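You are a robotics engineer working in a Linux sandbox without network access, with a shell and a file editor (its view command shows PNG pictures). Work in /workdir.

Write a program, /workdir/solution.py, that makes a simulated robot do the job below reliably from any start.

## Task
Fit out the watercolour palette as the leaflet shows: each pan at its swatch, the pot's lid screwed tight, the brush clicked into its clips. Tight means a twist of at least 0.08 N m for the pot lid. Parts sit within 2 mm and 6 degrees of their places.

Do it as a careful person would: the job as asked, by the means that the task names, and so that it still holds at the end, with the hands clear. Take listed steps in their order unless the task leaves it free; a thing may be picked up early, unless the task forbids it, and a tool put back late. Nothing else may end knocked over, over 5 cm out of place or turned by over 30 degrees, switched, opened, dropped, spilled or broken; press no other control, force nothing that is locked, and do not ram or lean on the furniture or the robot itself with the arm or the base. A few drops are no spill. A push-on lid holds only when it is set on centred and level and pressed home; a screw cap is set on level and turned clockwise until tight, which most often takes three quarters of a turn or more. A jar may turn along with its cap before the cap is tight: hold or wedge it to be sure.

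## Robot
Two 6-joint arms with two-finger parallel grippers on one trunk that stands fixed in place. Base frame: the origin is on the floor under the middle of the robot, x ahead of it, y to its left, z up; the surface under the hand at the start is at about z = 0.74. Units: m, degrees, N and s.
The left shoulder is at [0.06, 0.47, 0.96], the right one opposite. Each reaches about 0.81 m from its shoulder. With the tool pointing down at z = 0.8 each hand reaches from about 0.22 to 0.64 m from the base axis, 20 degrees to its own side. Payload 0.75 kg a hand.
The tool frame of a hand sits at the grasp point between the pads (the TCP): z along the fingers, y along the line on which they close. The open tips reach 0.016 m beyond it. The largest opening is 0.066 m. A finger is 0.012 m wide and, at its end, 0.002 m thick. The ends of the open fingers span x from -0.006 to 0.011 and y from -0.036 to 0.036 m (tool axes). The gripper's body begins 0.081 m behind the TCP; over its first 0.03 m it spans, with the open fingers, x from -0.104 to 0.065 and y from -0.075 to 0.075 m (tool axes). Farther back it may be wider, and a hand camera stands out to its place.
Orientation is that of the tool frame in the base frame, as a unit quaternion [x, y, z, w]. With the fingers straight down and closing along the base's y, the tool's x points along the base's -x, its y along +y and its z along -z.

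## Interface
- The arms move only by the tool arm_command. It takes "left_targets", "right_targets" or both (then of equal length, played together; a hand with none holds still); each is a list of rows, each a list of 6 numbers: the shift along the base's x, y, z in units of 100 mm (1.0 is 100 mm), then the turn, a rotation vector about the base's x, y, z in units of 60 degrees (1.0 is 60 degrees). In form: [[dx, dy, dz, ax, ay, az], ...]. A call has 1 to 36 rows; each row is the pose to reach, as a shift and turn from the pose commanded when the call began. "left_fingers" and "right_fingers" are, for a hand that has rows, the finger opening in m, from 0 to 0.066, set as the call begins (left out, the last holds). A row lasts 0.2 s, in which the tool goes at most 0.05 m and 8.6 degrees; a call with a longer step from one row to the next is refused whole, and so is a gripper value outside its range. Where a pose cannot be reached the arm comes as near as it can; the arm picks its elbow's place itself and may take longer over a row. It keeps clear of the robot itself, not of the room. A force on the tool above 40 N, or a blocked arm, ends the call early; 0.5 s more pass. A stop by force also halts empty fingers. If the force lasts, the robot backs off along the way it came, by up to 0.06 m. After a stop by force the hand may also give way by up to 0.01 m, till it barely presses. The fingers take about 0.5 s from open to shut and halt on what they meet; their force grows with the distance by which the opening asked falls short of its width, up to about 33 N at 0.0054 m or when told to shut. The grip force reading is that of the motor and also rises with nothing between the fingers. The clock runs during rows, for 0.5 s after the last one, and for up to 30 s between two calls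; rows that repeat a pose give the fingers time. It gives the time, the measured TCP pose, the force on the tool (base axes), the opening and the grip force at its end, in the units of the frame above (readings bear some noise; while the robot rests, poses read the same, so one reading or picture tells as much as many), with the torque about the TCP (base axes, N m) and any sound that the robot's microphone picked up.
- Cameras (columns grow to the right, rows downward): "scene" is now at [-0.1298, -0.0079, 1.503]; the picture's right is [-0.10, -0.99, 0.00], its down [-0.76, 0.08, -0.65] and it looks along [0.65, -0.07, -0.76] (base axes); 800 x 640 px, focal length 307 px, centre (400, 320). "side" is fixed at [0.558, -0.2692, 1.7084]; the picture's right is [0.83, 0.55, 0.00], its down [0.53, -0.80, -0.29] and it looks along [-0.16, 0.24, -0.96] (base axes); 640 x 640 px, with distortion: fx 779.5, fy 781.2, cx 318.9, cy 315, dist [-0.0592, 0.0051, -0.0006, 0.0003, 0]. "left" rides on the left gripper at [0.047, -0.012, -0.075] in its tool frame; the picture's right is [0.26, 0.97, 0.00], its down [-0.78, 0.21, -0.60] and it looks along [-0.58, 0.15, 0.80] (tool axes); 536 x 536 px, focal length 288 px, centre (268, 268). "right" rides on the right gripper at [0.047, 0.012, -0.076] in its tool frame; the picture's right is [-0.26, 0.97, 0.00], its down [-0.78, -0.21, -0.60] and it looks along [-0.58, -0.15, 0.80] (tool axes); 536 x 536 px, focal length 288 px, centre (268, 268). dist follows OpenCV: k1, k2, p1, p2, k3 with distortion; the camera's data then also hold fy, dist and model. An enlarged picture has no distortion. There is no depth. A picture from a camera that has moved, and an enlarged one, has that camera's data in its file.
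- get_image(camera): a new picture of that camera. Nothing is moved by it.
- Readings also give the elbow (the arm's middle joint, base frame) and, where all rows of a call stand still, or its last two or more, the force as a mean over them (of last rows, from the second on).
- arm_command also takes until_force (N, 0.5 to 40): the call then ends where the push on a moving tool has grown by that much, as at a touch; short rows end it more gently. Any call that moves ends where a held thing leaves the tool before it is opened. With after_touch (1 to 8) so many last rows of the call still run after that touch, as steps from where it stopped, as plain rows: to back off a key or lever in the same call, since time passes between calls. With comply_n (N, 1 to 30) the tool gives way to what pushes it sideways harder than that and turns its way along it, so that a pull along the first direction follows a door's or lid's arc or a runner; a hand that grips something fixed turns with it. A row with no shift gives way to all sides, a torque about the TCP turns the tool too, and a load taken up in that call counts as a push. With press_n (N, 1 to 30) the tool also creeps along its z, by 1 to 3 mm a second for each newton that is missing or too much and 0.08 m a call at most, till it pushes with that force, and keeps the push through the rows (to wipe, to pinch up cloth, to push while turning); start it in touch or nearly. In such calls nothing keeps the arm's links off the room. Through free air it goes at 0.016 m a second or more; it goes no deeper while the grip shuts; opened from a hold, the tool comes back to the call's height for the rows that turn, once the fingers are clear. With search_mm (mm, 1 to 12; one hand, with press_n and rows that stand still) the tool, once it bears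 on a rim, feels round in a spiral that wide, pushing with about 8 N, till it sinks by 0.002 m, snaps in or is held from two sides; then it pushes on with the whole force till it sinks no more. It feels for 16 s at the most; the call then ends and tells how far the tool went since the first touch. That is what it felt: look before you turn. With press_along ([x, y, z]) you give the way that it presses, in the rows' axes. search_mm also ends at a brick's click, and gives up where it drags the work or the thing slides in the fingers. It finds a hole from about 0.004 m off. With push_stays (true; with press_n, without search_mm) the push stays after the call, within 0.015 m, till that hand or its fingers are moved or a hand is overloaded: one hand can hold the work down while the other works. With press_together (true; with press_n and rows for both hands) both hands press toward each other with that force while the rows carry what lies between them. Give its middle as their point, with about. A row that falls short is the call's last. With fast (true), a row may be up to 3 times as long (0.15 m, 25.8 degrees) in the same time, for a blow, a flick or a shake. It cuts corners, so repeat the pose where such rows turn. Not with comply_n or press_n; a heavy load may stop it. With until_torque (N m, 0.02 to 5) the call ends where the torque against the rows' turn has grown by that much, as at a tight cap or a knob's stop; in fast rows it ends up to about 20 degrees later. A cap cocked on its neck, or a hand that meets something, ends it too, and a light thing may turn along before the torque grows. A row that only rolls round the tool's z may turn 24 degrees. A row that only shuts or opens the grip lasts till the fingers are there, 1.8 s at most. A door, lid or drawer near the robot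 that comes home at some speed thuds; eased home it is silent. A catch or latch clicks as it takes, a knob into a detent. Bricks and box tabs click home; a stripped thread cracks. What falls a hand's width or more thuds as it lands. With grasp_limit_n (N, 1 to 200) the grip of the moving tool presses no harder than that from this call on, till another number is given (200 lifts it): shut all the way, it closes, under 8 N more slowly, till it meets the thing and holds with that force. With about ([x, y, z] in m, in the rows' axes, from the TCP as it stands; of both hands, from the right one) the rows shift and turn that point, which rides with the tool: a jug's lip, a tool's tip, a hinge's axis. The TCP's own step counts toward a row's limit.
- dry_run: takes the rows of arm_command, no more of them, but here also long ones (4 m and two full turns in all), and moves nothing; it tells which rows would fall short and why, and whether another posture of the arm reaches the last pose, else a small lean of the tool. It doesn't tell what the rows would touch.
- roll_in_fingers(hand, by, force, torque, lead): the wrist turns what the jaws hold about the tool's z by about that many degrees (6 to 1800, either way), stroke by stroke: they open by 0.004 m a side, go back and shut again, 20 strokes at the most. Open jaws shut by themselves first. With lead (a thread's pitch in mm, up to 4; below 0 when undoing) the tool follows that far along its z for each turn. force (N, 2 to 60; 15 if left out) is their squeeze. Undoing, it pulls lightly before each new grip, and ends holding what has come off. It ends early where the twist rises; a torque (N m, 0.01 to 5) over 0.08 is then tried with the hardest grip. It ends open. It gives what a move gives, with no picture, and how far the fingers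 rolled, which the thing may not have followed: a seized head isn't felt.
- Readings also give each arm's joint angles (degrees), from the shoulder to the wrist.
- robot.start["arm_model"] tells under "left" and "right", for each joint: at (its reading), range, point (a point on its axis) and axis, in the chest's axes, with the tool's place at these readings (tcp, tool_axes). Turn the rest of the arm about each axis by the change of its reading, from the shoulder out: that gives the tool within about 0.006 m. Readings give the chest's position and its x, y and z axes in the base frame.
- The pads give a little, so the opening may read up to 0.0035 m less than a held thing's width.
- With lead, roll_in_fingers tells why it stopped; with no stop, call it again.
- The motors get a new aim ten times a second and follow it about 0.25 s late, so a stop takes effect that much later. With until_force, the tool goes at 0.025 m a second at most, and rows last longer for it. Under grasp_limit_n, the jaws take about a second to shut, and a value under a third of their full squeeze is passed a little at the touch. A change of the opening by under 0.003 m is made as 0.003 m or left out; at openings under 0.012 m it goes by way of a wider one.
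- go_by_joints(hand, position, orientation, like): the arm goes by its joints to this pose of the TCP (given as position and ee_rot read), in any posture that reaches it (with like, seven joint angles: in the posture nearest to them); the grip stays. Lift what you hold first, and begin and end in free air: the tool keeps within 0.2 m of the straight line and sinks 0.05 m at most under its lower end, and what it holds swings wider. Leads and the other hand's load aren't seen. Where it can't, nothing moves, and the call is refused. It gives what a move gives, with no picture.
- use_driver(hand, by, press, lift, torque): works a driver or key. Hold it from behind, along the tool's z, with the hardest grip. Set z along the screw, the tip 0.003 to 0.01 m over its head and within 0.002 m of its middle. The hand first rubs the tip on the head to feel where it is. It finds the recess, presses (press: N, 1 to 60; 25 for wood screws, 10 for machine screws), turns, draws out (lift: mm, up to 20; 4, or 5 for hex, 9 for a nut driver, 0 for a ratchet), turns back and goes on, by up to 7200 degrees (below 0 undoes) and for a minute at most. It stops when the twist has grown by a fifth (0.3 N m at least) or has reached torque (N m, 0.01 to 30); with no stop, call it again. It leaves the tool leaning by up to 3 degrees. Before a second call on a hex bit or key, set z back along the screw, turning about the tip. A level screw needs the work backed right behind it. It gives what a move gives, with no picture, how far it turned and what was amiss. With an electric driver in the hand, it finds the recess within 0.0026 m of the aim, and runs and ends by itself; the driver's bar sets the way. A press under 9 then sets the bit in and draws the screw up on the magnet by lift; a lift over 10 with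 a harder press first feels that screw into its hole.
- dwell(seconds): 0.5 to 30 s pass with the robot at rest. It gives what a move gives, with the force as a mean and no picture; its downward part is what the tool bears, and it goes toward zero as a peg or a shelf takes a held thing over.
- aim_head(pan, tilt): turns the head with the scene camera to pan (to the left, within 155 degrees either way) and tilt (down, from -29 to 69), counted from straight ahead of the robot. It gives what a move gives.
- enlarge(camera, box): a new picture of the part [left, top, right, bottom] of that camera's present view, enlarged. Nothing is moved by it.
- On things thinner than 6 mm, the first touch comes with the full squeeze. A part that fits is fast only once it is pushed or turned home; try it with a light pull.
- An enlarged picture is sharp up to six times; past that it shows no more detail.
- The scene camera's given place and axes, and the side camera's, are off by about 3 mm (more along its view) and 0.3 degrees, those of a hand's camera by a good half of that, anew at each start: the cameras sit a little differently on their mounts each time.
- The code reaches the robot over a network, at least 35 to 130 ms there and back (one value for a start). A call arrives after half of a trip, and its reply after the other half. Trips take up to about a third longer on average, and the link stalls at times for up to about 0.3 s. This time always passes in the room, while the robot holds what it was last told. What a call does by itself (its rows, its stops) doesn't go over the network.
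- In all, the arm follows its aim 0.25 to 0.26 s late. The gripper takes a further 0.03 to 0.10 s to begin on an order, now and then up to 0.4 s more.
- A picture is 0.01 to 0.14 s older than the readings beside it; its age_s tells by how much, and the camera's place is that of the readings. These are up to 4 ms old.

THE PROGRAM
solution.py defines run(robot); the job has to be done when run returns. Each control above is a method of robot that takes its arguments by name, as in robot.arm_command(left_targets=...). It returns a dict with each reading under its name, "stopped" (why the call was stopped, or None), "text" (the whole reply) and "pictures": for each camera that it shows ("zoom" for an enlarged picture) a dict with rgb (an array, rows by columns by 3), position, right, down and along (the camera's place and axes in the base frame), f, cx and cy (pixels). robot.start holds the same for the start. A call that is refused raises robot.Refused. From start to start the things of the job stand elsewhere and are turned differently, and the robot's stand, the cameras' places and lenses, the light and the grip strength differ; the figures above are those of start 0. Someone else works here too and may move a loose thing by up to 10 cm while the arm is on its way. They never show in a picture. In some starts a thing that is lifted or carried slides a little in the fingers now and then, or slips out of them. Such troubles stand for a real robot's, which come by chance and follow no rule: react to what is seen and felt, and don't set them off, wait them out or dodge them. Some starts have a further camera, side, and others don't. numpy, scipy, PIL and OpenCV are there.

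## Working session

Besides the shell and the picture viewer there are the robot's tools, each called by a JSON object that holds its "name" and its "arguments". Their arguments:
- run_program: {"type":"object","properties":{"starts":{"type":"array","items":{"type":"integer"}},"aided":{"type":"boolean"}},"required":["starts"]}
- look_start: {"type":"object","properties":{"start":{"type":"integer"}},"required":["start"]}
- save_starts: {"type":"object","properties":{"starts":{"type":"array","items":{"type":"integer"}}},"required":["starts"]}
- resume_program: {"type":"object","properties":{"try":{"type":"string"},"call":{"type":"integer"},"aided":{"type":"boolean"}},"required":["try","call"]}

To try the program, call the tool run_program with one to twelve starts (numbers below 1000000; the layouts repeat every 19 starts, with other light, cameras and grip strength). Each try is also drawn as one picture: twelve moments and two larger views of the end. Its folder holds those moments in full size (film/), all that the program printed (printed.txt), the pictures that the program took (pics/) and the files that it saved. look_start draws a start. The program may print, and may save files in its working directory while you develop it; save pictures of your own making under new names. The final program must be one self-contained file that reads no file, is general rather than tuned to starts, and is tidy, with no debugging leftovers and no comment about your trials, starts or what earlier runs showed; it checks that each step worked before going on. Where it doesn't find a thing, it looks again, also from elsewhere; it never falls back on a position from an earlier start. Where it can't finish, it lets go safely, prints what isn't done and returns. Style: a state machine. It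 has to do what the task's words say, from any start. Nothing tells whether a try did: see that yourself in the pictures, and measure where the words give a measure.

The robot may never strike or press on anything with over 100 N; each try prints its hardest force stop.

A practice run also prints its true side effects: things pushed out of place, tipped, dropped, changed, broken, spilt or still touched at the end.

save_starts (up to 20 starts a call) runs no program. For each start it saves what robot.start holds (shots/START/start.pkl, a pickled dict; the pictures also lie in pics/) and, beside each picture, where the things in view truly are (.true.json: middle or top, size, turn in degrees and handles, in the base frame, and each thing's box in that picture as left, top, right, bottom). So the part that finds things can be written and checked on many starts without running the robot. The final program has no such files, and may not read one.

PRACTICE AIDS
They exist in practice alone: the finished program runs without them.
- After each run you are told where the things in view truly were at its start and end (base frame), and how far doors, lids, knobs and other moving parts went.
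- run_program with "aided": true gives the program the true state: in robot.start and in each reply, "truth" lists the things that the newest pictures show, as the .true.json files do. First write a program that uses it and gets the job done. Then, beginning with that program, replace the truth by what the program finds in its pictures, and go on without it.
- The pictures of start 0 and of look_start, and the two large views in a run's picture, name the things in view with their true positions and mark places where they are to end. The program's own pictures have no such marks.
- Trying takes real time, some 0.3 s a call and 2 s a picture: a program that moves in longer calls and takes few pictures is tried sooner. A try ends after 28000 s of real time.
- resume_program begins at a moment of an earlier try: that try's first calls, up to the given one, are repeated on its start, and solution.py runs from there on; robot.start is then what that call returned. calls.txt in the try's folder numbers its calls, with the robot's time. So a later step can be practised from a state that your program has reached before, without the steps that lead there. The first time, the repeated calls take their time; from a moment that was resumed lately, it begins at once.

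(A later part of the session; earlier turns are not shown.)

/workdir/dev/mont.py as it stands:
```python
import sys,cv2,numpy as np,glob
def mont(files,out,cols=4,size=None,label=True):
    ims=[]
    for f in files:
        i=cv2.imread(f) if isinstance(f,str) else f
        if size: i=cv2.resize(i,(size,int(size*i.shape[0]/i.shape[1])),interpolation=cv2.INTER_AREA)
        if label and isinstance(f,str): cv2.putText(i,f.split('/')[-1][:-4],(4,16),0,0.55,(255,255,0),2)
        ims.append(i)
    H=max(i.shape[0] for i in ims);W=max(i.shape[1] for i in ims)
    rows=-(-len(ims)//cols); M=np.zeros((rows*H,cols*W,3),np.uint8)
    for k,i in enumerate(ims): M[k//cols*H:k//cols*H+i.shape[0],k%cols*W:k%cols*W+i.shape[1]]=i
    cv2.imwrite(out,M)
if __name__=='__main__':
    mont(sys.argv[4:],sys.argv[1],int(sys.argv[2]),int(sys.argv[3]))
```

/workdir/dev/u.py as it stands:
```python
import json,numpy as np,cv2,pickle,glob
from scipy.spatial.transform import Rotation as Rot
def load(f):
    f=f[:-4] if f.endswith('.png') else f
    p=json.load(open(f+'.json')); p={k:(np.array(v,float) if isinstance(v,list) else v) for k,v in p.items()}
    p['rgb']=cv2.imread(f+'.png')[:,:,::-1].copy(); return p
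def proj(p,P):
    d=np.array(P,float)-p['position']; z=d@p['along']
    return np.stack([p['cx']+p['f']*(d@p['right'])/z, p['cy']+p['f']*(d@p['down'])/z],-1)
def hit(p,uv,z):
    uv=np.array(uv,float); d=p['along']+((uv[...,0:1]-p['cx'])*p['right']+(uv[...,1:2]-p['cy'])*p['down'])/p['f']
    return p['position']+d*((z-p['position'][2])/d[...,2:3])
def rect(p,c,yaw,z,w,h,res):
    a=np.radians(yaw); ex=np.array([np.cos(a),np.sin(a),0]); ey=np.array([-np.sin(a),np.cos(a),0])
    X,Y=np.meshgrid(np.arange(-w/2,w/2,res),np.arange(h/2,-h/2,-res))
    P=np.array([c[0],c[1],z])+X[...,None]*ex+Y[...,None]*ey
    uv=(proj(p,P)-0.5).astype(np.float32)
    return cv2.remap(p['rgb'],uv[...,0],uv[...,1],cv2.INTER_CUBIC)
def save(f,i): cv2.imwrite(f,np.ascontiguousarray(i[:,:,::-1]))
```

```bash
cd /workdir && cat src/60_job.py
```

```text
# ---------------------------------------------------------------- the job

STROKE = 320 * DEG
PATIENCE = 10


class State(enum.Enum):
    SURVEY = enum.auto()
    CALIBRATE = enum.auto()
    CHOOSE = enum.auto()
    SEARCH = enum.auto()
    PLAN = enum.auto()
    PICK = enum.auto()
    SET_DOWN = enum.auto()
    INSERT = enum.auto()
    PUT_ON = enum.auto()
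    TIGHTEN = enum.auto()
    CLIP = enum.auto()
    CHECK = enum.auto()
    INSPECT = enum.auto()
    RECOVER = enum.auto()
    FINISH = enum.auto()
    END = enum.auto()


class Job:
    """The state machine. Each state is the method of its name, and returns the next state."""

    def __init__(self, robot):
        self.link = Link(robot)
        self.arms = [Arm(self.link, hand) for hand in ("left", "right")]
        self.bench = Bench()
        self.uncalibrated = list(self.arms)
        self.part = self.route = None
        self.troubles = self.troubles_in_hand = self.relays = self.strokes = self.inspections = 0

    def run(self):
        state = State.SURVEY
        while state is not State.END:
            try:
                state = getattr(self, state.name.lower())()
            except (Trouble, self.link.robot.Refused) as trouble:
                print(f"{state.name.lower()}: {trouble}")
                self.troubles += 1
                if state is State.FINISH:
                    state = State.END
                else:
                    state = State.RECOVER if self.troubles < PATIENCE + 3 else State.FINISH
        undone = [part.name for part in self.bench.parts if not part.placed]
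        print("Not done: " + ", ".join(undone) if undone else "The palette is fitted out.")

    @property
    def holding(self):
        return any(arm.held for arm in self.arms)

    # moving about

    def travel(self, arm, goal):
        """Up, across and down, as low as the things in the way allow."""
        start = arm.pose
        points = np.vstack(Fingers.hull(round(arm.gap, 3)))
        if arm.held:
            points = np.vstack([points, apply(arm.in_hand, arm.held.shape.body)])
        for height in [*np.arange(min(start[2, 3], goal[2, 3]), 0.93, 0.008), 0.93]:
            first, last = (shift(z=max(0, height - pose[2, 3])) @ pose for pose in (start, goal))
            way = arm.sweep(first, last, 0.01)
            if self.bench.heights and not any(self.bench.overlap(apply(pose, points), 2) for pose in way):
                break
        arm.go(first, first, last, last, goal)

    def park(self, arm):
        rest = flat(0.28, 0.9 * arm.shoulder[1], 0.96, 0) @ DOWN
        if norm(arm.pose[:3, 3] - rest[:3, 3]) > 0.03:
            self.travel(arm, rest)
        if not arm.aim_known:
            arm.renew_aim()

    def take_turn(self, arm):
        for other in self.arms:
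            if other is not arm:
                self.park(other)

    def let_go(self, arm):
        arm.held.pose = arm.pose @ arm.in_hand
        arm.held = None
        arm.set_fingers(arm.gap + LEAVING_ROOM + MM)
        arm.go(shift(z=HOVER) @ arm.pose)

    # looking

    def head_shot(self):
        """The table as the head camera sees it, in two enlarged halves; finds the palette in it."""
        for arm in self.arms:
            self.park(arm)
        self.link.call("aim_head", pan=-4 + 6 * (self.troubles % 3 - 1) * (self.troubles > 1), tilt=55)
        whole = Shot(self.link.picture("scene"))
        pixels = whole.project(prism(box(240, 480, 460, -40), 740, 760))
        size = np.array(whole.hidden.shape[::-1])
        unit = int(np.ceil(min((np.ptp(pixels, axis=0) / [10, 4]).max(), size[0] // 10)))
        half = np.array([5, 2]) * unit
        left, top = np.clip((pixels.min(0) + pixels.max(0)) / 2 - half, 0, size - 2 * half)
        halves = [self.link.picture("scene", (x, top, x + 5 * unit, top + 4 * unit)) for x in (left, left + 5 * unit)]
        shot = Shot(dict(halves[0], rgb=np.hstack([half["rgb"] for half in halves])))
        shot.hide(BASE_PLATE)
        fits = search(shot, PALETTE, (0.44, -0.06, PALETTE_TOP), (0.25, 0.4), 3)
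        if not fits:
            raise Trouble("the palette is not in sight")
        self.bench.palette = flat(*fits[0].pose[:2, 3], PALETTE_TOP, yaw_of(fits[0].pose))
        return shot

    def fit_palette(self, shot, starts):
        fit = best_fit(shot, PALETTE, starts[0], spread(5, 3, 1.5, 2), starts)
        if fit.support < 0.7 or fit.seen < 0.03:
            raise Trouble("the palette is not where it was")
        return fit

    def see_seat(self, arm, shot):
        """The part's seat by a hand camera's picture of the palette, which also refines the calibration."""
        bench = self.bench
        bench.hide_placed(shot)
        fit = self.fit_palette(shot, [bench.palette @ shift(x * MM, y * MM) for x, y in [(0, 0), *ring(5, 6)]])
        note("swatch", *[f"{bench.misfits(shot, fit.pose, p)[k]:.0f}" for k, p in enumerate(PALETTE.swatches)], f"{fit.support:.2f} {fit.seen:.2f}", untwist(inv(bench.palette) @ fit.pose) * [1e3, 1e3, 1e3, 57, 57, 57])
        seen = arm.learn(fit, bench.palette, spread(3, 0.1, 0.05, 1))
        bench.palette = flat(*seen[:2, 3], PALETTE_TOP, yaw_of(seen))
        return seen @ self.part.seat

    def see_part(self, arm):
        """Measure the loose part anew from close by."""
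        shot, part, shape, bench = arm.shoot(), self.part, self.part.shape, self.bench
        bench.hide_placed(shot, but=part)
        starts = [shift(x * MM, y * MM) @ part.pose for x, y in [(0, 0), *ring(4, 6)]]
        fit = best_fit(shot, shape, part.pose, spread(5, 1.5, 0.7, 5 if shape.symmetry else 0.1), starts)
        fits = [fit] if fit.support > 0.7 and looks_right(shot, shape, fit.pose) else []
        fits = fits or bench.lying(shot, shape, part.pose[:2, 3], (0.03, 0.03), 3)
        if not fits:
            part.pose = None
            raise Trouble(f"the {part.name} is not where it was")
        pose = fits[0].pose
        if shape is PAN:
            note("paint", part.swatch, bench.misfits(shot, pose))
        turned = wrapped(yaw_of(pose) - yaw_of(part.pose))
        period = 2 * np.pi / shape.symmetry if shape.symmetry else 1e-6
        return pose @ turn(Z, -period * round(turned / period))

    def see_in_hand(self, arm):
        """Measure the held part against the fingers; gives the picture, with the part masked."""
        part, shot = arm.held, arm.shoot()
        if arm.gap < self.route.hold.width - 0.005:
            raise Trouble(f"the {part.name} has slipped out of the fingers")
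        to_part = np.kron(np.eye(2), arm.in_hand[:3, :3].T)
        loose = 0.3 if part.shape is BRUSH else 1
        slip = np.diag(np.r_[np.array([2, 0.5, 1.5 * loose]) * MM, np.array([0.7, 3 * loose, 0.7]) * DEG] ** 2)
        starts = [arm.pose @ shift(x * MM, 0, z * MM) @ arm.in_hand for x, z in [(0, 0), *ring(3, 6)]]
        fit = best_fit(shot, part.shape, starts[0], to_part @ slip @ to_part.T, starts)
        note("in hand", part.name, f"{fit.support:.2f} {fit.seen:.2f}", untwist(inv(arm.pose) @ fit.pose @ inv(arm.in_hand)) * [1e3, 1e3, 1e3, 57, 57, 57])
        if fit.support < 0.65:
            raise Trouble(f"the {part.name} is not seen in the hand")
        arm.in_hand = inv(arm.pose) @ fit.pose
        shot.hide(apply(fit.pose, part.shape.body), 4)
        return shot

    def aim_at_seat(self, arm):
        """The tool's pose that would seat the held part, by a new picture of both."""
        return self.see_seat(arm, self.see_in_hand(arm)) @ self.route.seated @ inv(arm.in_hand)

    def go_over_seat(self, arm):
        self.travel(arm, shift(z=0.02) @ self.bench.seat(self.part) @ self.route.seated @ inv(arm.in_hand))

    def wound_back(self, arm, tool):
        """The turn of the lid under this tool pose that leaves the wrist a whole stroke."""
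        return turn(Z, arm.solve(tool)[5] + STROKE / 2)

    # states

    def survey(self):
        """Find the palette, the loose parts and what else stands about."""
        bench, shot = self.bench, self.head_shot()
        bench.note_swatches(shot, bench.palette)
        bench.forget_gone(shot)
        if not self.holding:
            bench.register(shot, bench.MIDDLE, (0.26, 0.48))
            bench.map_clutter(shot)
        bench.map_heights()
        return State.CALIBRATE if self.uncalibrated else State.CHOOSE

    def calibrate(self):
        """Look at the palette from two sides, to learn how far an arm's joints are from their readings."""
        bench, arm = self.bench, self.uncalibrated[0]
        self.take_turn(arm)
        poses = views(bench, arm, bench.palette[:3, 3])
        poses[1:] = [pose for pose in poses if pose[:2, 1] @ poses[0][:2, 1] < 0.2][:1]
        for pose in poses:
            self.travel(arm, pose)
            shot = arm.shoot()
            swings = sorted(itertools.product((0, -5, 5, -10, 10), repeat=2), key=norm)[:21]
            starts = [shot.pose @ twist(np.r_[0, 0, 0, a * DEG, b * DEG, 0]) @ inv(shot.pose) @ bench.palette
                      for a, b in swings]
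            rough = best_fit(shot, PALETTE, bench.palette, spread(30, 20, 6, 6), starts, (16, 12, 9, 6, 4, 2.5))
            fit = self.fit_palette(shot, [rough.pose])
            bench.note_swatches(shot, fit.pose)
            arm.learn(fit, bench.palette, spread(0.3, 0.1, 0.05, 0.1))
        self.uncalibrated.pop(0)
        return State.CALIBRATE if self.uncalibrated else State.CHOOSE

    def choose(self):
        waiting = [part for part in self.bench.parts if not part.placed]
        if not waiting:
            return State.INSPECT
        if self.part is not waiting[0]:
            self.part, self.relays = waiting[0], 0
        if self.holding:
            return State.PLAN
        if self.troubles >= PATIENCE:
            return State.FINISH
        return State.SEARCH if self.part.pose is None else State.PLAN

    def search(self):
        """Look round with the hand cameras, first along the strip that the robot's base hides."""
        bench, part = self.bench, self.part
        bench.map_heights()
        for x, y in itertools.product((0.23, 0.38, 0.53), (0.2, 0, -0.18, -0.36)[::1 if part.shape is PAN else -1]):
            arm = self.arms[y < 0]
            poses = views(bench, arm, (x, y, TABLE))
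            if poses:
                self.take_turn(arm)
                self.travel(arm, poses[self.troubles % len(poses)])
                bench.register(arm.shoot(), (x, y), (0.1, 0.14))
            if part.pose is not None:
                return State.PLAN
        raise Trouble(f"the {part.name} is nowhere to be seen")

    def plan(self):
        """Choose the arm, the hold and the route. A held part that keeps giving trouble is laid down."""
        planner = Planner(self.bench, self.arms, self.part, self.route.hold if self.holding else None)
        lay_down = self.holding and (self.troubles_in_hand > 1 or self.troubles >= PATIENCE)
        routes = [] if lay_down else planner.direct()
        if lay_down or self.relays < 3 and self.part is not self.bench.brush and all(r.cost > 4 for r in routes):
            routes += planner.relayed()
        routes = [route for route in routes if route.cost < np.inf]
        if not routes:
            raise Trouble(f"the {self.part.name} or its place is out of reach")
        self.route = min(routes, key=lambda route: route.cost)
        return self.onward() if self.holding else State.PICK

    def onward(self):
        """The state that follows once the part is in the hand."""
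        arm = self.route.hold.arm
        if self.part is self.bench.lid and self.bench.on_neck(arm.pose @ arm.in_hand):
            return State.TIGHTEN
        if self.route.spot is not None:
            return State.SET_DOWN
        return {LID: State.PUT_ON, BRUSH: State.CLIP}.get(self.part.shape, State.INSERT)

    def pick(self):
        """Come down on the part in two steps, measuring it before each, and grip it."""
        part, hold = self.part, self.route.hold
        arm, tool = hold.arm, self.route.taken @ hold.grip
        self.take_turn(arm)
        arm.set_fingers(hold.width + TAKING_ROOM)
        self.travel(arm, shift(z=HOVER) @ levelled(part.pose) @ tool)
        for height, closeness in ((part.shape.depth + 5 * MM, 3 * MM), (0, 1.2 * MM)):
            planned, part.pose = part.pose, self.see_part(arm)
            moved = untwist(inv(planned) @ part.pose)
            if norm(moved[:3]) > 0.015 or abs(moved[5]) > 15 * DEG:
                raise Trouble(f"the {part.name} has been moved")
            arm.settle(shift(z=height) @ levelled(part.pose) @ tool, 1.8 * MM, closeness)
        arm.set_fingers(0, grasp_limit_n=part.shape.squeeze)
        if not -0.005 < arm.gap - hold.width < 0.002:
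            raise Trouble(f"the {part.name} is not between the fingers")
        arm.held, arm.in_hand = part, inv(arm.pose) @ part.pose @ self.route.taken
        arm.in_hand[1, 3] = 0
        part.pose, self.troubles_in_hand = None, 0
        return self.onward()

    def set_down(self):
        arm = self.route.hold.arm
        goal = self.route.spot @ inv(arm.in_hand)
        self.travel(arm, shift(z=10 * MM) @ goal)
        arm.feel_down(shift(z=-5 * MM) @ goal)
        self.let_go(arm)
        self.part.pose = flat(*self.part.pose[:2, 3], self.route.spot[2, 3], yaw_of(self.part.pose))
        self.relays += 1
        return State.CHOOSE

    def insert(self):
        """Dip one corner of the part into its recess, slide it to the walls there, and level it."""
        arm, shape = self.route.hold.arm, self.part.shape
        self.go_over_seat(arm)
        side = np.where(apply(inv(self.bench.seat(self.part) @ self.route.seated), arm.shoulder)[:2] > 0, 1, -1)
        corner = np.r_[side * shape.size[:2] / (2 if shape.symmetry else 2.83), -shape.size[2]]
        slope = 2.5 * MM / (2 * corner[:2])

        def tool(inward, height, share=1.0):
            tilt = frame(rot(np.array([-slope[1], slope[0], 0]) * share))
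            offset = np.r_[side * (shape.play - inward * MM), height * MM]
            return goal @ arm.in_hand @ shift(*corner + offset) @ tilt @ shift(*-corner) @ inv(arm.in_hand)

        goal = self.aim_at_seat(arm)
        arm.go(tool(2.5, 16), tool(2.5, 9))
        arm.settle(tool(2.5, 9), 1.5 * MM, 2 * MM)
        goal = self.aim_at_seat(arm)
        arm.settle(tool(2.5, 8.5), MM, 2 * MM)
        arm.go(tool(2.5, 5), tool(2.5, 2), tool(2.5, 2), tool(0.5, 2), tool(-1.5, 2), tool(-1.5, 1.5),
               tool(-1.2, 1, 0.6), tool(-0.8, 0.5, 0.3), tool(0, 0, 0), tool(0.3, -1, 0), pressing=True)
        note("inserted", untwist(inv(goal @ arm.in_hand) @ arm.pose @ arm.in_hand) * [1e3, 1e3, 1e3, 57, 57, 57], arm.force)
        self.let_go(arm)
        return State.CHECK

    def put_on(self):
        """Set the lid on the pot, feeling round for the place at which it sinks over the neck."""
        arm = self.route.hold.arm
        self.route.seated = self.wound_back(arm, self.bench.seat(self.part) @ inv(arm.in_hand))
        self.go_over_seat(arm)
        arm.go(shift(z=12 * MM) @ self.aim_at_seat(arm))
        for x, y in [(0, 0), (0, 0), *ring(1.2, 5), *ring(2.2, 7)]:
            goal = shift(x * MM, y * MM) @ self.aim_at_seat(arm)
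            arm.settle(shift(z=11 * MM) @ goal, 0.7 * MM, 1.5 * MM)
            arm.feel_down(goal)
            note("entry", round(x, 1), round(y, 1), apply(inv(self.bench.seat(self.part)), (arm.pose @ arm.in_hand)[:3, 3]) / MM)
            if self.bench.on_neck(arm.pose @ arm.in_hand):
                self.strokes = 0
                return State.TIGHTEN
            arm.go(shift(z=4 * MM) @ arm.pose)
        raise Trouble("the lid does not go onto the pot")

    def tighten(self):
        """One stroke of the wrist. The lid is pressed down, so that the pot can't turn along lightly."""
        lid, hold = self.part, self.route.hold
        arm, twists, tight = hold.arm, [], False
        start = levelled(arm.pose @ arm.in_hand)
        for angle in np.arange(40 * DEG, STROKE / 2 - arm.joints[5] + 5 * DEG, 40 * DEG):
            arm.go(arm.at_own_height(start @ turn(Z, -angle) @ inv(arm.in_hand)), pressing=True, push=20)
            twists.append(arm.torque)
            note(f"turn {angle / DEG:.0f}", apply(inv(self.bench.seat(lid)), (arm.pose @ arm.in_hand)[:3, 3]) / MM, f"{arm.torque:.2f}", arm.force)
            tight = len(twists) >= 4 and np.median(twists[-4:]) > 0.16 and min(twists[-4:]) > 0.1
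            if tight:
                break
        arm.go(arm.pose)
        self.let_go(arm)
        if tight:
            return State.CHECK
        self.strokes += 1
        if self.strokes > 4:
            raise Trouble("the lid does not get tight")
        self.route.taken = self.wound_back(arm, levelled(lid.pose) @ hold.grip)
        return State.PICK

    def clip(self):
        """Lay the brush in its clips, and press until it is heard to snap in."""
        arm = self.route.hold.arm
        self.go_over_seat(arm)
        arm.go(shift(z=9 * MM) @ self.aim_at_seat(arm))
        self.link.sounds = ""
        for _ in range(8):
            goal = self.aim_at_seat(arm)
            arm.settle(shift(z=7 * MM) @ goal, MM, 2 * MM)
            arm.feel_down(shift(z=-4 * MM) @ goal)
            note("touch", untwist(inv(goal @ arm.in_hand) @ arm.pose @ arm.in_hand) * [1e3, 1e3, 1e3, 57, 57, 57], arm.force, self.link.sounds)
            for push in (9, 12, 15, 18, 21):
                if "snap" not in self.link.sounds and norm((arm.pose - goal)[:2, 3]) < 1.5 * MM:
                    arm.go(arm.pose, pressing=True, push=push)
                    note("press", push, untwist(inv(goal @ arm.in_hand) @ arm.pose @ arm.in_hand) * [1e3, 1e3, 1e3, 57, 57, 57], arm.force, self.link.sounds)
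            arm.go(arm.pose)
            if "snap" in self.link.sounds:
                self.let_go(arm)
                self.part.pose = goal @ arm.in_hand
                return State.CHECK
            arm.go(shift(z=9 * MM) @ arm.pose)
        raise Trouble("the brush does not snap in")

    def check(self):
        """Measure the part just let go against the palette, in one picture."""
        arm, part, bench = self.route.hold.arm, self.part, self.bench
        shot = arm.shoot()
        bench.hide_placed(shot, but=part)
        doubt = spread(3, 0.5, 0.5, 2) if part is bench.brush else spread(3, 4, 8, 4 if part.shape.symmetry else 0.1)
        starts = [part.pose] + [part.pose @ shift(x * MM, y * MM, 3 * MM) for x, y in ring(2, 4)]
        fit = best_fit(shot, part.shape, part.pose, doubt, starts)
        shot.hide(apply(fit.pose, part.shape.body), 4)
        relative = inv(arm.pose) @ fit.pose
        seat = self.see_seat(arm, shot)
        part.pose = arm.pose @ relative
        off = inv(seat) @ part.pose
        tilt = np.arcsin(abs(off[2, 0])) if part is bench.brush else tilt_of(off)
        note("check", part.name, f"{fit.support:.2f}", off[:3, 3] / MM, f"{tilt / DEG:.1f}")
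        if fit.support < 0.7 or norm(off[:2, 3]) > 1.8 * MM or abs(off[2, 3]) > 2 * MM or tilt > 3 * DEG:
            raise Trouble(f"the {part.name} does not sit in its place")
        if part is bench.pot:
            bench.lid.seat[:2, 3] = (part.seat @ off)[:2, 3]
        part.placed, part.pose, self.troubles = True, None, 0
        return State.CHOOSE

    def inspect(self):
        """With the hands clear, see that the pans and the dish are still in their places."""
        bench, shot = self.bench, self.head_shot()
        self.inspections += 1
        for part in bench.parts:
            fit = Fit(shot, part.shape, bench.seat(part), spread(2, 0.3, 0.3, 2), (5, 3, 2, 1.5))
            note("inspect", part.name, f"{fit.support:.2f}", apply(inv(bench.seat(part)), fit.pose[:3, 3]) / MM, bench.misfits(shot, fit.pose)[part.swatch] if part.shape is PAN else "")
        return State.FINISH

    def recover(self):
        """Free the hands, keeping hold of a part that can be lifted, and look at everything anew."""
        for arm in self.arms:
            if arm.held and arm.gap < self.route.hold.width - 0.005:
                arm.held = None
            elif arm.held is self.bench.lid and self.bench.on_neck(arm.pose @ arm.in_hand):
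                self.let_go(arm)
            elif not arm.held and arm.pose[2, 3] < 0.82:
                arm.set_fingers(arm.gap + LEAVING_ROOM)
            if arm.pose[2, 3] < 0.82:
                arm.go(shift(z=HOVER) @ arm.pose)
        self.troubles_in_hand += self.holding
        return State.SURVEY

    def finish(self):
        """Lower what is still held until it rests, and take both hands clear."""
        for arm in self.arms:
            if arm.held:
                floor = shift(z=TABLE - apply(arm.pose @ arm.in_hand, arm.held.shape.body)[:, 2].min()) @ arm.pose
                arm.feel_down(floor)
                self.let_go(arm)
            self.park(arm)
        return State.END


def run(robot):
    Job(robot).run()
```

```bash
cd /workdir && cat dev/debug.py dev/only.py dev/x4.py && grep -n "lid\|entry\|turn " runs/020_start2/notes.txt | head -120
```

```text
# ======== practice only ========
import pickle, traceback, sys, time
np.set_printoptions(precision=2, suppress=True, linewidth=200)
LOG = dict(calls=[], fits=[], notes=[])
CUR = {}
_call = Link.call
def _dcall(self, name, **a):
    r = _call(self, name, **a)
    job = CUR.get("job")
    e = dict(n=len(LOG["calls"]) + 1, name=name, args=a, state=CUR.get("state"), fn=[f.name for f in traceback.extract_stack()[-7:-1]],
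             res={k: v for k, v in r.items() if k != "pictures"})
    if job:
        e["arms"] = {m.hand: dict(pose=m.pose, wish=m.true_pose(m.wish, m.errors), q=m.joints, qw=m.wish, aim=m.aim, bias=m.bias.copy(), load=m.load, errors=m.errors, in_hand=m.in_hand, held=m.held and m.held.name) for m in job.arms}
    LOG["calls"].append(e)
    return r
Link.call = _dcall
_best = best_fit
def best_fit(shot, shape, guess, *a, **k):
    f = _best(shot, shape, guess, *a, **k)
    LOG["fits"].append(dict(n=len(LOG["calls"]), shape=type(shape).__name__, cam=shot.pose, pose=f.pose, guess=guess, support=f.support, seen=f.seen,
                            hidden=np.packbits(shot.hidden), fn=traceback.extract_stack()[-2].name, info=f.info, cov=a[0]))
    return f
def note(*a):
    LOG["notes"].append(f"[{len(LOG['calls'])}] " + " ".join(str(x) for x in a))
_print = print
def print(*a):
    note(*a); _print(f"[{len(LOG['calls'])}]", *a)
def _wrap(name):
    f = getattr(Job, name)
    def g(self):
        CUR["state"] = name; CUR["job"] = self
        r = f(self)
        if name == "plan":
            p = self.route
            note("plan", self.part.name, p.hold.arm.hand, f"lean {np.degrees(np.arcsin(p.hold.grip[2, 0])):.0f} x{p.hold.crosswise} cost {p.cost:.1f}", self.part.pose[:3, 3] * 1000 if self.part.pose is not None else None, "relay" if p.spot is not None else "")
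        if name == "survey":
            note("survey missing", [p.name for p in self.bench.parts if p.pose is None and not p.placed])
        return r
    setattr(Job, name, g)
for _s in State:
    if hasattr(Job, _s.name.lower()): _wrap(_s.name.lower())
_run = run
def run(robot):
    try:
        _run(robot)
    except Exception:
        _print(traceback.format_exc()[-900:])
    finally:
        pickle.dump(LOG, open("log.pkl", "wb")); open("notes.txt", "w").write("\n".join(LOG["notes"]) + "\n")
def only(*names):
    _init = Job.__init__
    def init(self, robot):
        _init(self, robot)
        if not any("pan" in n for n in names): self.uncalibrated = self.arms[1:]
    Job.__init__ = init
    _choose = Job.choose
    def choose(self):
        every = self.bench.parts; self.bench.parts = [p for p in every if p.name in names]
        try: return _choose(self)
        finally: self.bench.parts = every
    Job.choose = choose
only("mixing dish", "pot", "lid", "brush")
122:[318] plan lid right lean 0 x0 cost 0.0 [ 339.67 -320.18  752.97] 
123:[328] in hand lid 0.82 0.85 [-0.1  -0.13  0.41 -0.2  -0.4   0.  ]
125:[330] in hand lid 0.91 0.85 [-0.07  0.05  0.13  0.17  0.05  0.  ]
127:[336] entry 0 0 [-0.23  0.85  8.43]
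128:[338] in hand lid 0.88 0.85 [ 0.14 -0.06  0.04 -0.24 -0.93 -0.  ]
130:[346] entry 0 0 [0.05 0.97 7.51]
131:[348] in hand lid 0.97 0.85 [ 0.86  0.02 -0.45  0.22 -4.16  0.01]
133:[356] entry 1.2 0.0 [-0.25  2.67  8.25]
134:[358] in hand lid 1.00 0.83 [ 0.33 -0.01  0.14  0.05 -2.13  0.  ]
136:[365] entry 0.4 1.1 [-1.25  1.45  7.53]
137:[367] in hand lid 0.96 0.80 [ 0.72  0.09 -0.45  0.2  -3.51  0.03]
139:[374] entry -1.0 0.7 [-0.9  -0.02  8.44]
140:[376] in hand lid 1.00 0.77 [ 0.01 -0.07  0.28 -0.24 -0.49 -0.05]
142:[388] entry -1.0 -0.7 [0.04 0.59 7.19]
143:[390] in hand lid 1.00 0.75 [ 0.66 -0.01 -0.46  0.04 -3.19  0.01]
145:[397] entry 0.4 -1.1 [0.11 1.52 7.7 ]
146:[399] in hand lid 1.00 0.72 [-0.09 -0.07 -0.35 -0.04 -0.54 -0.01]
148:[407] entry 2.2 0.0 [-1.21  2.92  8.16]
149:[409] in hand lid 0.95 0.73 [ 0.28  0.04 -0.01  0.09 -1.39  0.02]
151:[414] entry 1.4 1.7 [-2.18  2.41  8.85]
152:[416] in hand lid 1.00 0.74 [ 0.2  -0.01  0.01 -0.07 -0.78 -0.02]
154:[422] entry -0.5 2.1 [-3.3   0.64  8.59]
155:[424] in hand lid 1.00 0.75 [ 0.04 -0.02 -0.09 -0.14 -0.31 -0.04]
157:[432] entry -2.0 1.0 [-1.78 -1.31  8.71]
158:[434] in hand lid 1.00 0.76 [-0.03  0.01 -0.03 -0.01  0.54 -0.  ]
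160:[440] entry -2.0 -1.0 [ 0.31 -1.4   8.63]
161:[442] in hand lid 1.00 0.75 [-0.07 -0.03 -0.   -0.11  0.24 -0.04]
163:[449] entry -0.5 -2.1 [0.03 1.17 8.79]
164:[451] in hand lid 1.00 0.74 [ 0.07 -0.01  0.01 -0.07 -0.24 -0.02]
166:[458] entry 1.4 -1.7 [1.22 1.68 8.37]
167:[459] put_on: the lid does not go onto the pot
168:[466] survey missing ['lid']
169:[466] plan lid right lean 0 x0 cost 0.0 None 
170:[469] in hand lid 1.00 0.75 [-0.07 -0.04  0.06  0.01 -0.11  0.  ]
172:[471] in hand lid 1.00 0.75 [0.   0.02 0.01 0.19 0.01 0.06]
174:[480] entry 0 0 [-0.57  0.99  4.19]
175:[481] turn 40 [-0.4  -0.01  1.81] 0.13 19.8
176:[482] turn 80 [-0.12 -0.4   0.86] 0.16 21.5
177:[483] turn 120 [-0.07 -0.96 -0.59] 0.09 22.2
178:[484] turn 160 [-0.76 -0.9  -3.24] 0.09 21.9
179:[485] turn 200 [-1.3  -0.66 -7.49] 0.14 21.0
180:[486] turn 240 [ -1.01  -1.09 -19.3 ] 0.21 12.9
181:[487] turn 280 [ -4.28   0.78 -27.66] 0.11 13.0
182:[495] pick: the lid is not where it was
183:[503] survey missing ['lid']
184:[537] search: the lid is nowhere to be seen
185:[542] survey missing ['lid']
186:[575] search: the lid is nowhere to be seen
187:[580] survey missing ['lid']
188:[613] search: the lid is nowhere to be seen
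189:[618] survey missing ['lid']
190:[652] search: the lid is nowhere to be seen
191:[657] survey missing ['lid']
192:[688] search: the lid is nowhere to be seen
193:[693] survey missing ['lid']
194:[722] search: the lid is nowhere to be seen
195:[727] survey missing ['lid']
196:[758] search: the lid is nowhere to be seen
197:[763] survey missing ['lid']
198:[794] search: the lid is nowhere to be seen
199:[799] survey missing ['lid']
200:[799] Not done: lid, brush
```

```bash
cd /workdir && for r in 016_start0 016_start2 017_start0 017_start2 018_start0 018_start2 018_start5 020_start0; do echo == $r; grep  "entry" runs/$r/notes.txt | head -20; done; cat dev/t23.py dev/t25.py dev/show.py
```

```text
== 016_start0
[79] entry 0 0 3.281574725966241
== 016_start2
[70] entry 0 0 4.061751474660591
== 017_start0
[69] entry 0 0 7.961800108625683
[79] entry 0 0 7.468154560696161
[88] entry 1.2 0.0 8.995723504025998
[98] entry 0.37082039324993693 1.141267819554184 3.4217920301454763
== 017_start2
[66] entry 0 0 8.842614662114
[75] entry 0 0 3.917638753131447
== 018_start0
== 018_start2
== 018_start5
== 020_start0
[249] entry 0 0 [0.63 0.48 3.24]
from core import *
SH=dict(Palette=PALETTE,Pan=PAN,Dish=DISH,Pot=POT,Lid=LID,Brush=BRUSH)
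def logged(runs,shape):
    for r in sorted(sum((glob.glob(f'/workdir/runs/{x}*') for x in runs),[])):
        L=pickle.load(open(r+'/log.pkl','rb'));P=hand_pics(r,L)
        for f in L['fits']:
            if f['shape']==shape and f['n'] in P:
                sh=Shot(load(P[f['n']]),f['cam']);sh.hidden=np.unpackbits(f['hidden'])[:sh.hidden.size].reshape(sh.hidden.shape)
                yield os.path.basename(r),f,sh,L
def resid(sh,shape,pose):
    P,T,S=shape.edges(apply(inv(pose),sh.pose[:3,3]),False)
    px=sh.project(apply(pose,P));al=sh.project(apply(pose,P+T*1e-4))-px;n=al[:,::-1]*[1,-1]/norm(al,axis=1)[:,None]
    o,f=sh.edges_near(px,n,S,1.5);return P,np.where(f,o,np.nan),sh.shows(px)
if __name__=='__main__':
    ims=[]
    for r,f,sh,L in logged(['017','018'],'Brush'):
        cov=spread(5,1.5,.7,5) if f['fn']=='see_part' else spread(2,1,1,1)
        g=Fit(sh,BRUSH,f['guess'],cov,(8,5,3,2,1.5),f['guess']);P,o,v=resid(sh,BRUSH,g.pose)
        n=(len(P)-16)//2;G=[slice(0,n),slice(n,2*n),slice(2*n,2*n+8),slice(2*n+8,None)]
        print(r,f['n'],f['fn'],f"{f['support']:.2f}->{g.support:.2f}",untwist(inv(f['guess'])@g.pose)*[1e3,1e3,1e3,57,57,57],*[f"|{np.nanmedian(o[k][v[k]]) if v[k].any() else 9:.2f} {np.mean(abs(o[k][v[k]])<.8) if v[k].any() else 0:.2f}" for k in G])
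    for r,f,sh,L in logged(['017','018'],'Palette'):
        if L['calls'][f['n']-1]['state'] not in('clip','check'): continue
        g=Fit(sh,PALETTE,f['guess'],spread(5,3,1.5,2),(8,5,3,2,1.5),f['guess']);P,o,v=resid(sh,PALETTE,g.pose);k=(abs(abs(P[:,0])-.045)<.004)&(P[:,1]<-.085)&(P[:,1]>-.105)&v
        print(r,f['n'],f"{f['support']:.2f}->{g.support:.2f}",v.sum(),untwist(inv(f['pose'])@g.pose)*[1e3,1e3,1e3,57,57,57],o[k].round(1) if k.sum()<20 else (k.sum(),np.mean(abs(o[k])<.8)))
from t23 import *
r=glob.glob(f'/workdir/runs/{sys.argv[1]}*')[0];L=pickle.load(open(r+'/log.pkl','rb'));P=hand_pics(r,L);ims=[]
for n in map(int,sys.argv[2:]):
    F=[x for x in L['fits'] if x['n']==n];sh=Shot(load(P[n]),F[0]['cam'])
    it=[(SH[x['shape']],x['pose']) for x in F if x['shape']!='Palette']
    pal=[x for x in F if x['shape']=='Palette']
    if pal and it[0][0] is LID: it.append((POT,pal[-1]['pose']@shift(.075,-.058,.0332)))
    i=draw(sh,it,2,mask=False)[130:620,300:760].copy();cv2.putText(i,str(n),(4,20),0,.7,(0,255,255),2);ims.append(i)
ims+=[ims[0]*0]*(-len(ims)%4)
cv2.imwrite('/workdir/v/a.png',np.vstack([np.hstack(ims[i:i+4]) for i in range(0,len(ims),4)]))
# show.py RUN from to [scale crop cols] : overlay fits ;  show.py RUN -c from to : calls
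from core import *
r=glob.glob(f'/workdir/runs/{sys.argv[1]}*')[0];L=pickle.load(open(r+'/log.pkl','rb'))
if sys.argv[2]=='-c':
    for e in L['calls'][int(sys.argv[3])-1:int(sys.argv[4])]:
        h='left' if 'left_targets' in e['args'] or e['args'].get('camera')=='left' or e['args'].get('hand')=='left' else 'right';a=e['arms'][h];R=e['res']
        if e['name']=='get_image':
            print(e['n'],'pic',h[0],*[f"{f['shape']} {f['support']:.2f}/{f['seen']:.2f} d{untwist(inv(f['guess'])@f['pose'])*[1e3,1e3,1e3,57,57,57]}" for f in L['fits'] if f['n']==e['n']]);continue
        off=a['pose'][:3,3]-a['wish'][:3,3]
        print(e['n'],e['state'],'/'.join(x for x in e['fn'][-4:] if x not in('command','follow','g',e['state'],'run')),h[0],len(e['args'].get(h+'_targets',[])),a['pose'][:3,3]*1e3,'off',(off*1e3).round(1),f"{norm(rotvec(a['pose']@inv(a['wish'])))/DEG:.1f}d",'F',np.round(R.get(h+'_wrist_force',0)),'gap',R.get(h+'_finger_gap'),R.get('stopped') or '')
    sys.exit()
a,b=int(sys.argv[2]),int(sys.argv[3]);sc=float(sys.argv[4]) if len(sys.argv)>4 else .75;cols=int(sys.argv[5]) if len(sys.argv)>5 else 4
SH=dict(Palette=PALETTE,Pan=PAN,Dish=DISH,Pot=POT,Lid=LID,Brush=BRUSH);ims=[]
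for n,f in hand_pics(r,L).items():
    if not a<=n<=b: continue
    F=[x for x in L['fits'] if x['n']==n and x['shape'] in SH];sh=Shot(load(f),F[0]['cam'] if F else None)
    i=draw(sh,[(SH[x['shape']],x['pose']) for x in F],sc,mask=False)
    cv2.putText(i,f"{n} "+' '.join(f"{x['support']:.2f}" for x in F),(4,i.shape[0]-8),0,.55,(0,255,255),2);ims.append(i)
cols=min(cols,len(ims));ims+=[ims[0]*0]*(-len(ims)%cols)
cv2.imwrite('/workdir/v/a.png',np.vstack([np.hstack(ims[i:i+cols]) for i in range(0,len(ims),cols)]))
```

```bash
cd /workdir && for r in 016_start0 016_start2 017_start0 017_start2 020_start0; do echo == $r; grep  "turn \|check lid" runs/$r/notes.txt | cut -c1-90 | head -30; done; ls runs/020_start0; cat dev/core.py
```

```text
== 016_start0
[80] turn 40 [-0.29  1.3   2.99] 0.02 [-4.2, -3.2, 17.2] [0.17, -0.09, 0.01] 
[81] turn 80 [0.19 1.41 2.55] 0.16 [1.7, 2.5, 21.0] [-0.22, 0.23, 0.01] 
[82] turn 120 [0.32 0.79 2.37] 0.04 [3.6, 3.9, 11.4] [-0.29, 0.2, 0.09] 
[83] turn 160 [-0.04 -0.03  2.2 ] 0.07 [3.1, 2.8, 5.8] [-0.11, 0.26, 0.0] 
[84] turn 200 [ 0.01 -0.23  1.79] -0.07 [1.8, 1.5, 5.5] [0.2, 0.03, 0.0] 
[85] turn 240 [ 0.61 -0.37  1.5 ] 0.03 [2.1, 1.7, 7.2] [-0.19, 0.18, 0.04] 
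[86] turn 280 [ 0.13 -0.07  1.42] 0.07 [-5.7, -5.6, 14.8] [0.08, -0.12, 0.11] 
[87] turn 320 [-0.23  0.45  0.91] -0.00 [-4.8, -4.6, 13.4] [0.17, -0.13, 0.1] 
== 016_start2
[71] turn 40 [-0.63  1.97  2.91] 0.07 [-4.0, -3.5, 16.5] [0.12, -0.32, 0.06] 
[72] turn 80 [-0.39  1.92  2.51] 0.23 [-1.1, -1.3, 17.0] [-0.09, -0.11, 0.1] 
[73] turn 120 [-0.09  1.61  2.12] 0.18 [-2.7, -2.5, 17.9] [-0.05, -0.15, 0.07] 
[74] turn 160 [-0.14  1.36  1.92] 0.08 [-0.7, -0.2, 17.6] [-0.26, 0.18, 0.06] 
[75] turn 200 [-0.49  0.67  1.42] 0.05 [-2.4, -2.7, 14.8] [0.1, -0.28, 0.06] 
[76] turn 240 [-0.91  0.86  1.22] 0.08 [1.5, 0.7, 5.4] [0.11, -0.21, 0.02] 
[77] turn 280 [-0.69  0.62  1.12] -0.04 [2.6, 1.9, 4.1] [0.11, -0.2, 0.01] 
[78] turn 320 [-0.67  0.97  0.81] -0.03 [2.0, 1.3, 3.9] [0.15, -0.2, -0.02] 
== 017_start0
[99] turn 40 [-0.95  1.64  3.08] 0.09 [-0.5, 0.2, 18.5] [-0.27, 0.12, 0.11] 
[100] turn 80 [-0.22  0.9   2.6 ] 0.22 [-1.0, -1.4, 18.6] [-0.18, 0.06, 0.12] 
[101] turn 120 [-0.47  0.15  2.32] 0.16 [0.3, 0.6, 18.3] [-0.23, 0.34, 0.01] 
[102] turn 160 [-1.28 -0.5   2.09] -0.01 [-1.4, -0.6, 19.7] [-0.14, 0.32, 0.01] 
[103] turn 200 [-1.49 -0.59  1.81] 0.08 [-4.5, -5.6, 13.9] [0.14, -0.01, 0.03] 
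[104] turn 240 [-1.39 -0.32  1.65] 0.01 [-5.9, -5.2, 14.1] [0.07, -0.04, 0.02] 
[105] turn 280 [-2.12 -0.06  1.06] 0.03 [-5.3, -5.4, 14.4] [0.02, -0.13, 0.07] 
[106] turn 320 [-2.06  0.51  0.8 ] 0.10 [-5.8, -4.8, 13.9] [0.09, -0.15, 0.06] 
[119] turn 40 [-1.02  1.21  1.  ] 0.16 [1.5, 2.8, 15.1] [-0.14, 0.22, 0.02] 
[120] turn 80 [-0.76  0.99  0.69] 0.16 [-1.4, -1.7, 14.3] [0.02, 0.14, 0.02] 
[121] turn 120 [-0.75  0.56  0.44] 0.17 [-4.3, -3.3, 13.4] [0.09, 0.04, 0.0] 
[122] turn 160 [-1.06  0.03 -0.01] 0.18 [-3.7, -2.7, 11.0] [0.09, 0.04, -0.02] 
[123] turn 200 [-1.66 -0.22 -0.23] 0.15 [0.2, 0.3, 16.9] [-0.22, 0.22, 0.09] 
[127] check lid 1.0 [-1.06  0.1   0.13] 0.06453320619337304 True
== 017_start2
[76] turn 40 [0.27 0.32 3.29] 0.04 [-6.1, -5.2, 13.6] [0.24, -0.22, 0.11] 
[77] turn 80 [0.46 0.47 2.81] 0.07 [3.4, 2.4, 15.2] [-0.16, 0.07, 0.09] 
[78] turn 120 [0.31 0.13 2.43] 0.11 [2.8, 2.6, 18.1] [-0.22, 0.18, 0.05] 
[79] turn 160 [ 0.1  -0.09  2.14] 0.03 [-0.7, -0.4, 16.0] [0.07, 0.01, -0.02] 
[80] turn 200 [-0.34 -0.12  1.72] 0.04 [0.6, -0.4, 16.6] [-0.06, -0.17, 0.09] 
[81] turn 240 [-0.61 -0.49  1.31] -0.02 [-1.6, -1.9, 11.9] [0.2, -0.24, 0.05] 
[82] turn 280 [-0.92 -0.19  1.11] 0.07 [-2.5, -1.3, 10.6] [0.14, -0.23, 0.02] 
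[83] turn 320 [-0.65  0.01  0.8 ] -0.03 [0.5, -1.0, 10.9] [0.0, -0.12, 0.0] 
[96] turn 40 [0.28 0.37 0.67] 0.17 [2.3, 2.2, 17.2] [-0.21, 0.23, 0.04] 
[97] turn 80 [0.39 0.13 0.36] 0.17 [-4.2, -4.4, 14.7] [0.07, -0.1, 0.01] 
[98] turn 120 [0.19 0.02 0.15] 0.07 [-5.4, -5.0, 14.0] [0.09, -0.23, 0.06] 
[99] turn 160 [-0.06 -0.21 -0.14] 0.22 [-2.0, -1.9, 13.4] [-0.21, -0.02, 0.06] 
[100] turn 200 [-0.67  0.05 -0.43] 0.13 [1.1, 0.9, 14.8] [-0.34, 0.18, 0.06] 
[101] turn 240 [-0.69  0.57 -0.81] 0.30 [3.4, 2.5, 16.2] [-0.18, 0.07, 0.23] 
[102] turn 280 [-0.7   0.78 -1.61] 0.14 [-2.0, -0.4, 12.7] [0.17, -0.29, 0.18] 
[103] turn 320 [-1.12  0.58 -2.11] 0.22 [0.0, -0.3, 13.7] [0.13, -0.23, 0.1] 
[116] turn 40 [-0.04 -0.2  -0.79] 0.29 [3.6, 2.2, 16.4] [-0.06, 0.25, 0.09] 
[117] turn 80 [ 0.    0.82 -0.78] 0.28 [0.1, -1.0, 12.8] [-0.09, 0.13, 0.07] 
[118] turn 120 [ 0.59  1.03 -0.69] 0.20 [-2.9, -2.7, 11.7] [0.11, -0.14, 0.13] 
[119] turn 160 [-0.48  0.08 -0.68] 0.24 [-2.8, -2.1, 12.7] [0.16, -0.18, 0.12] 
[120] turn 200 [-0.43  0.8  -0.86] 0.37 [1.7, 1.1, 15.7] [-0.33, 0.13, 0.19] 
[124] check lid 0.9459459459459459 [-0.99  0.22  0.03] 0.37452218915829183 True
== 020_start0
[250] turn 40 [0.53 0.44 2.66] 0.02 22.6
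[251] turn 80 [0.55 0.5  2.15] 0.06 25.0
[252] turn 120 [0.58 0.44 1.81] 0.01 23.5
[253] turn 160 [0.06 0.41 0.91] 0.10 23.3
[254] turn 200 [-0.54  0.23  0.44] 0.07 26.3
[255] turn 240 [-0.89  0.37  0.15] 0.07 25.5
[256] turn 280 [-1.02  0.43 -0.12] 0.02 21.9
[257] turn 320 [-0.96  0.67 -0.6 ] 0.08 22.4
[270] turn 40 [-0.43  1.46  0.51] 0.03 23.8
[271] turn 80 [-0.25  1.5   0.  ] 0.04 26.3
[272] turn 120 [-0.51  1.28 -0.62] 0.09 24.2
[273] turn 160 [-0.47  0.48 -1.41] 0.14 24.8
[274] turn 200 [-0.76  0.73 -2.5 ] 0.08 22.9
[275] turn 240 [-1.05  0.04 -5.27] 0.16 21.0
[276] turn 280 [-1.3  -0.51 -7.26] 0.21 23.0
[277] turn 320 [-1.21 -0.03 -8.76] 0.27 21.4
[290] turn 40 [-0.59  0.78 -3.23] 0.18 20.7
[291] turn 80 [-0.2   1.18 -4.25] 0.26 24.3
[292] turn 120 [ 0.13  0.39 -4.79] 0.30 23.7
[293] turn 160 [-0.14 -0.43 -5.94] 0.34 24.1
[297] check lid 1.00 [-0.94  0.24  0.  ] 0.5
calls.txt
film
film.png
log.pkl
notes.txt
pics
printed.txt
solution.py
import glob,sys,json,pickle,time,os
for _f in sorted(glob.glob('/workdir/src/*.py')): exec(compile(open(_f).read(),_f,'exec'),globals())
sys.path.insert(0,'/workdir/dev')
from u import load,save
from mont import mont
np.set_printoptions(precision=2,suppress=True,linewidth=200)
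def truth(s):
    th={}
    for f in glob.glob(f'/workdir/shots/{s%19}/pics/*.true.json'):
        for t in json.load(open(f))['things']: th[(t['name'],tuple(t['centre']))]=t
    o={}
    for k in sorted(th): o.setdefault(k[0],[]).append(th[k])
    return o
def draw(shot,items,sc=2,crop=None,mask=True):
    i=shot.rgb.copy()
    if mask: i[shot.hidden>0]=i[shot.hidden>0]*.7+[0,0,70]
    i=cv2.resize(i.clip(0,255).astype(np.uint8),None,fx=sc,fy=sc,interpolation=cv2.INTER_CUBIC)
    for shape,T in items:
        P=shape.edges(apply(inv(T),shot.pose[:3,3]),False)[0]
        for u,v in shot.project(apply(T,P)):
            if abs(u)<2000 and abs(v)<2000: cv2.circle(i,(int(u*sc*16-8),int(v*sc*16-8)),18,(0,255,0),-1,cv2.LINE_AA,4)
    if crop:
        u,v=(shot.project(items[0][1][:3,3])*sc).astype(int);i=cv2.copyMakeBorder(i,crop,crop,crop,crop,0)[max(v,0):max(v,0)+2*crop,max(u,0):max(u,0)+2*crop]
    return np.ascontiguousarray(i[:,:,::-1])
def survey_shot(r):
    a,b=[load(f) for f in sorted(glob.glob(r+'/pics/*zoom.png'))[:2]]
    a['rgb']=np.hstack([a['rgb'],b['rgb']]);sh=Shot(a);sh.hide(prism(box(100,700,80),740,835));return sh
class FakeRobot:
    def __init__(s,n): s.start=pickle.load(open(f'/workdir/shots/{n%19}/start.pkl','rb'))
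def true_bench(s):
    tr=truth(s);b=Bench();P=lambda t,z:flat(*t['centre'][:2],z,t['yaw']*DEG)
    b.palette=P(tr['watercolour palette'][0],PALETTE_TOP)
    for p,t in zip(b.parts,tr['paint pan']): p.pose=P(t,PAN.level)
    for p,n in zip(b.parts[8:],['mixing dish','water pot','pot lid','travel brush']): p.pose=P(tr[n][0],p.shape.level)
    b.brush.pose=b.brush.pose@shift(-.004)
    c=np.full((1041,601),TABLE,np.float32);x=np.arange(601)*MM+.14
    c[100:640]+=np.maximum(0,x-.605)/np.tan(20*DEG)
    b.clutter=c;return b
def hand_pics(r,L):
    fs=[f for f in sorted(glob.glob(r+'/pics/*.png'),key=lambda f:int(os.path.basename(f).split('_')[0])) if f.endswith(('left.png','right.png')) and not os.path.basename(f).startswith('000')]
    ns=[e['n'] for e in L['calls'] if e['name']=='get_image' and e['args']['camera'] in('left','right')]
    return dict(zip(ns[::-1],fs[::-1]).__reversed__() if 0 else list(zip(ns[::-1],fs[::-1]))[::-1])
```

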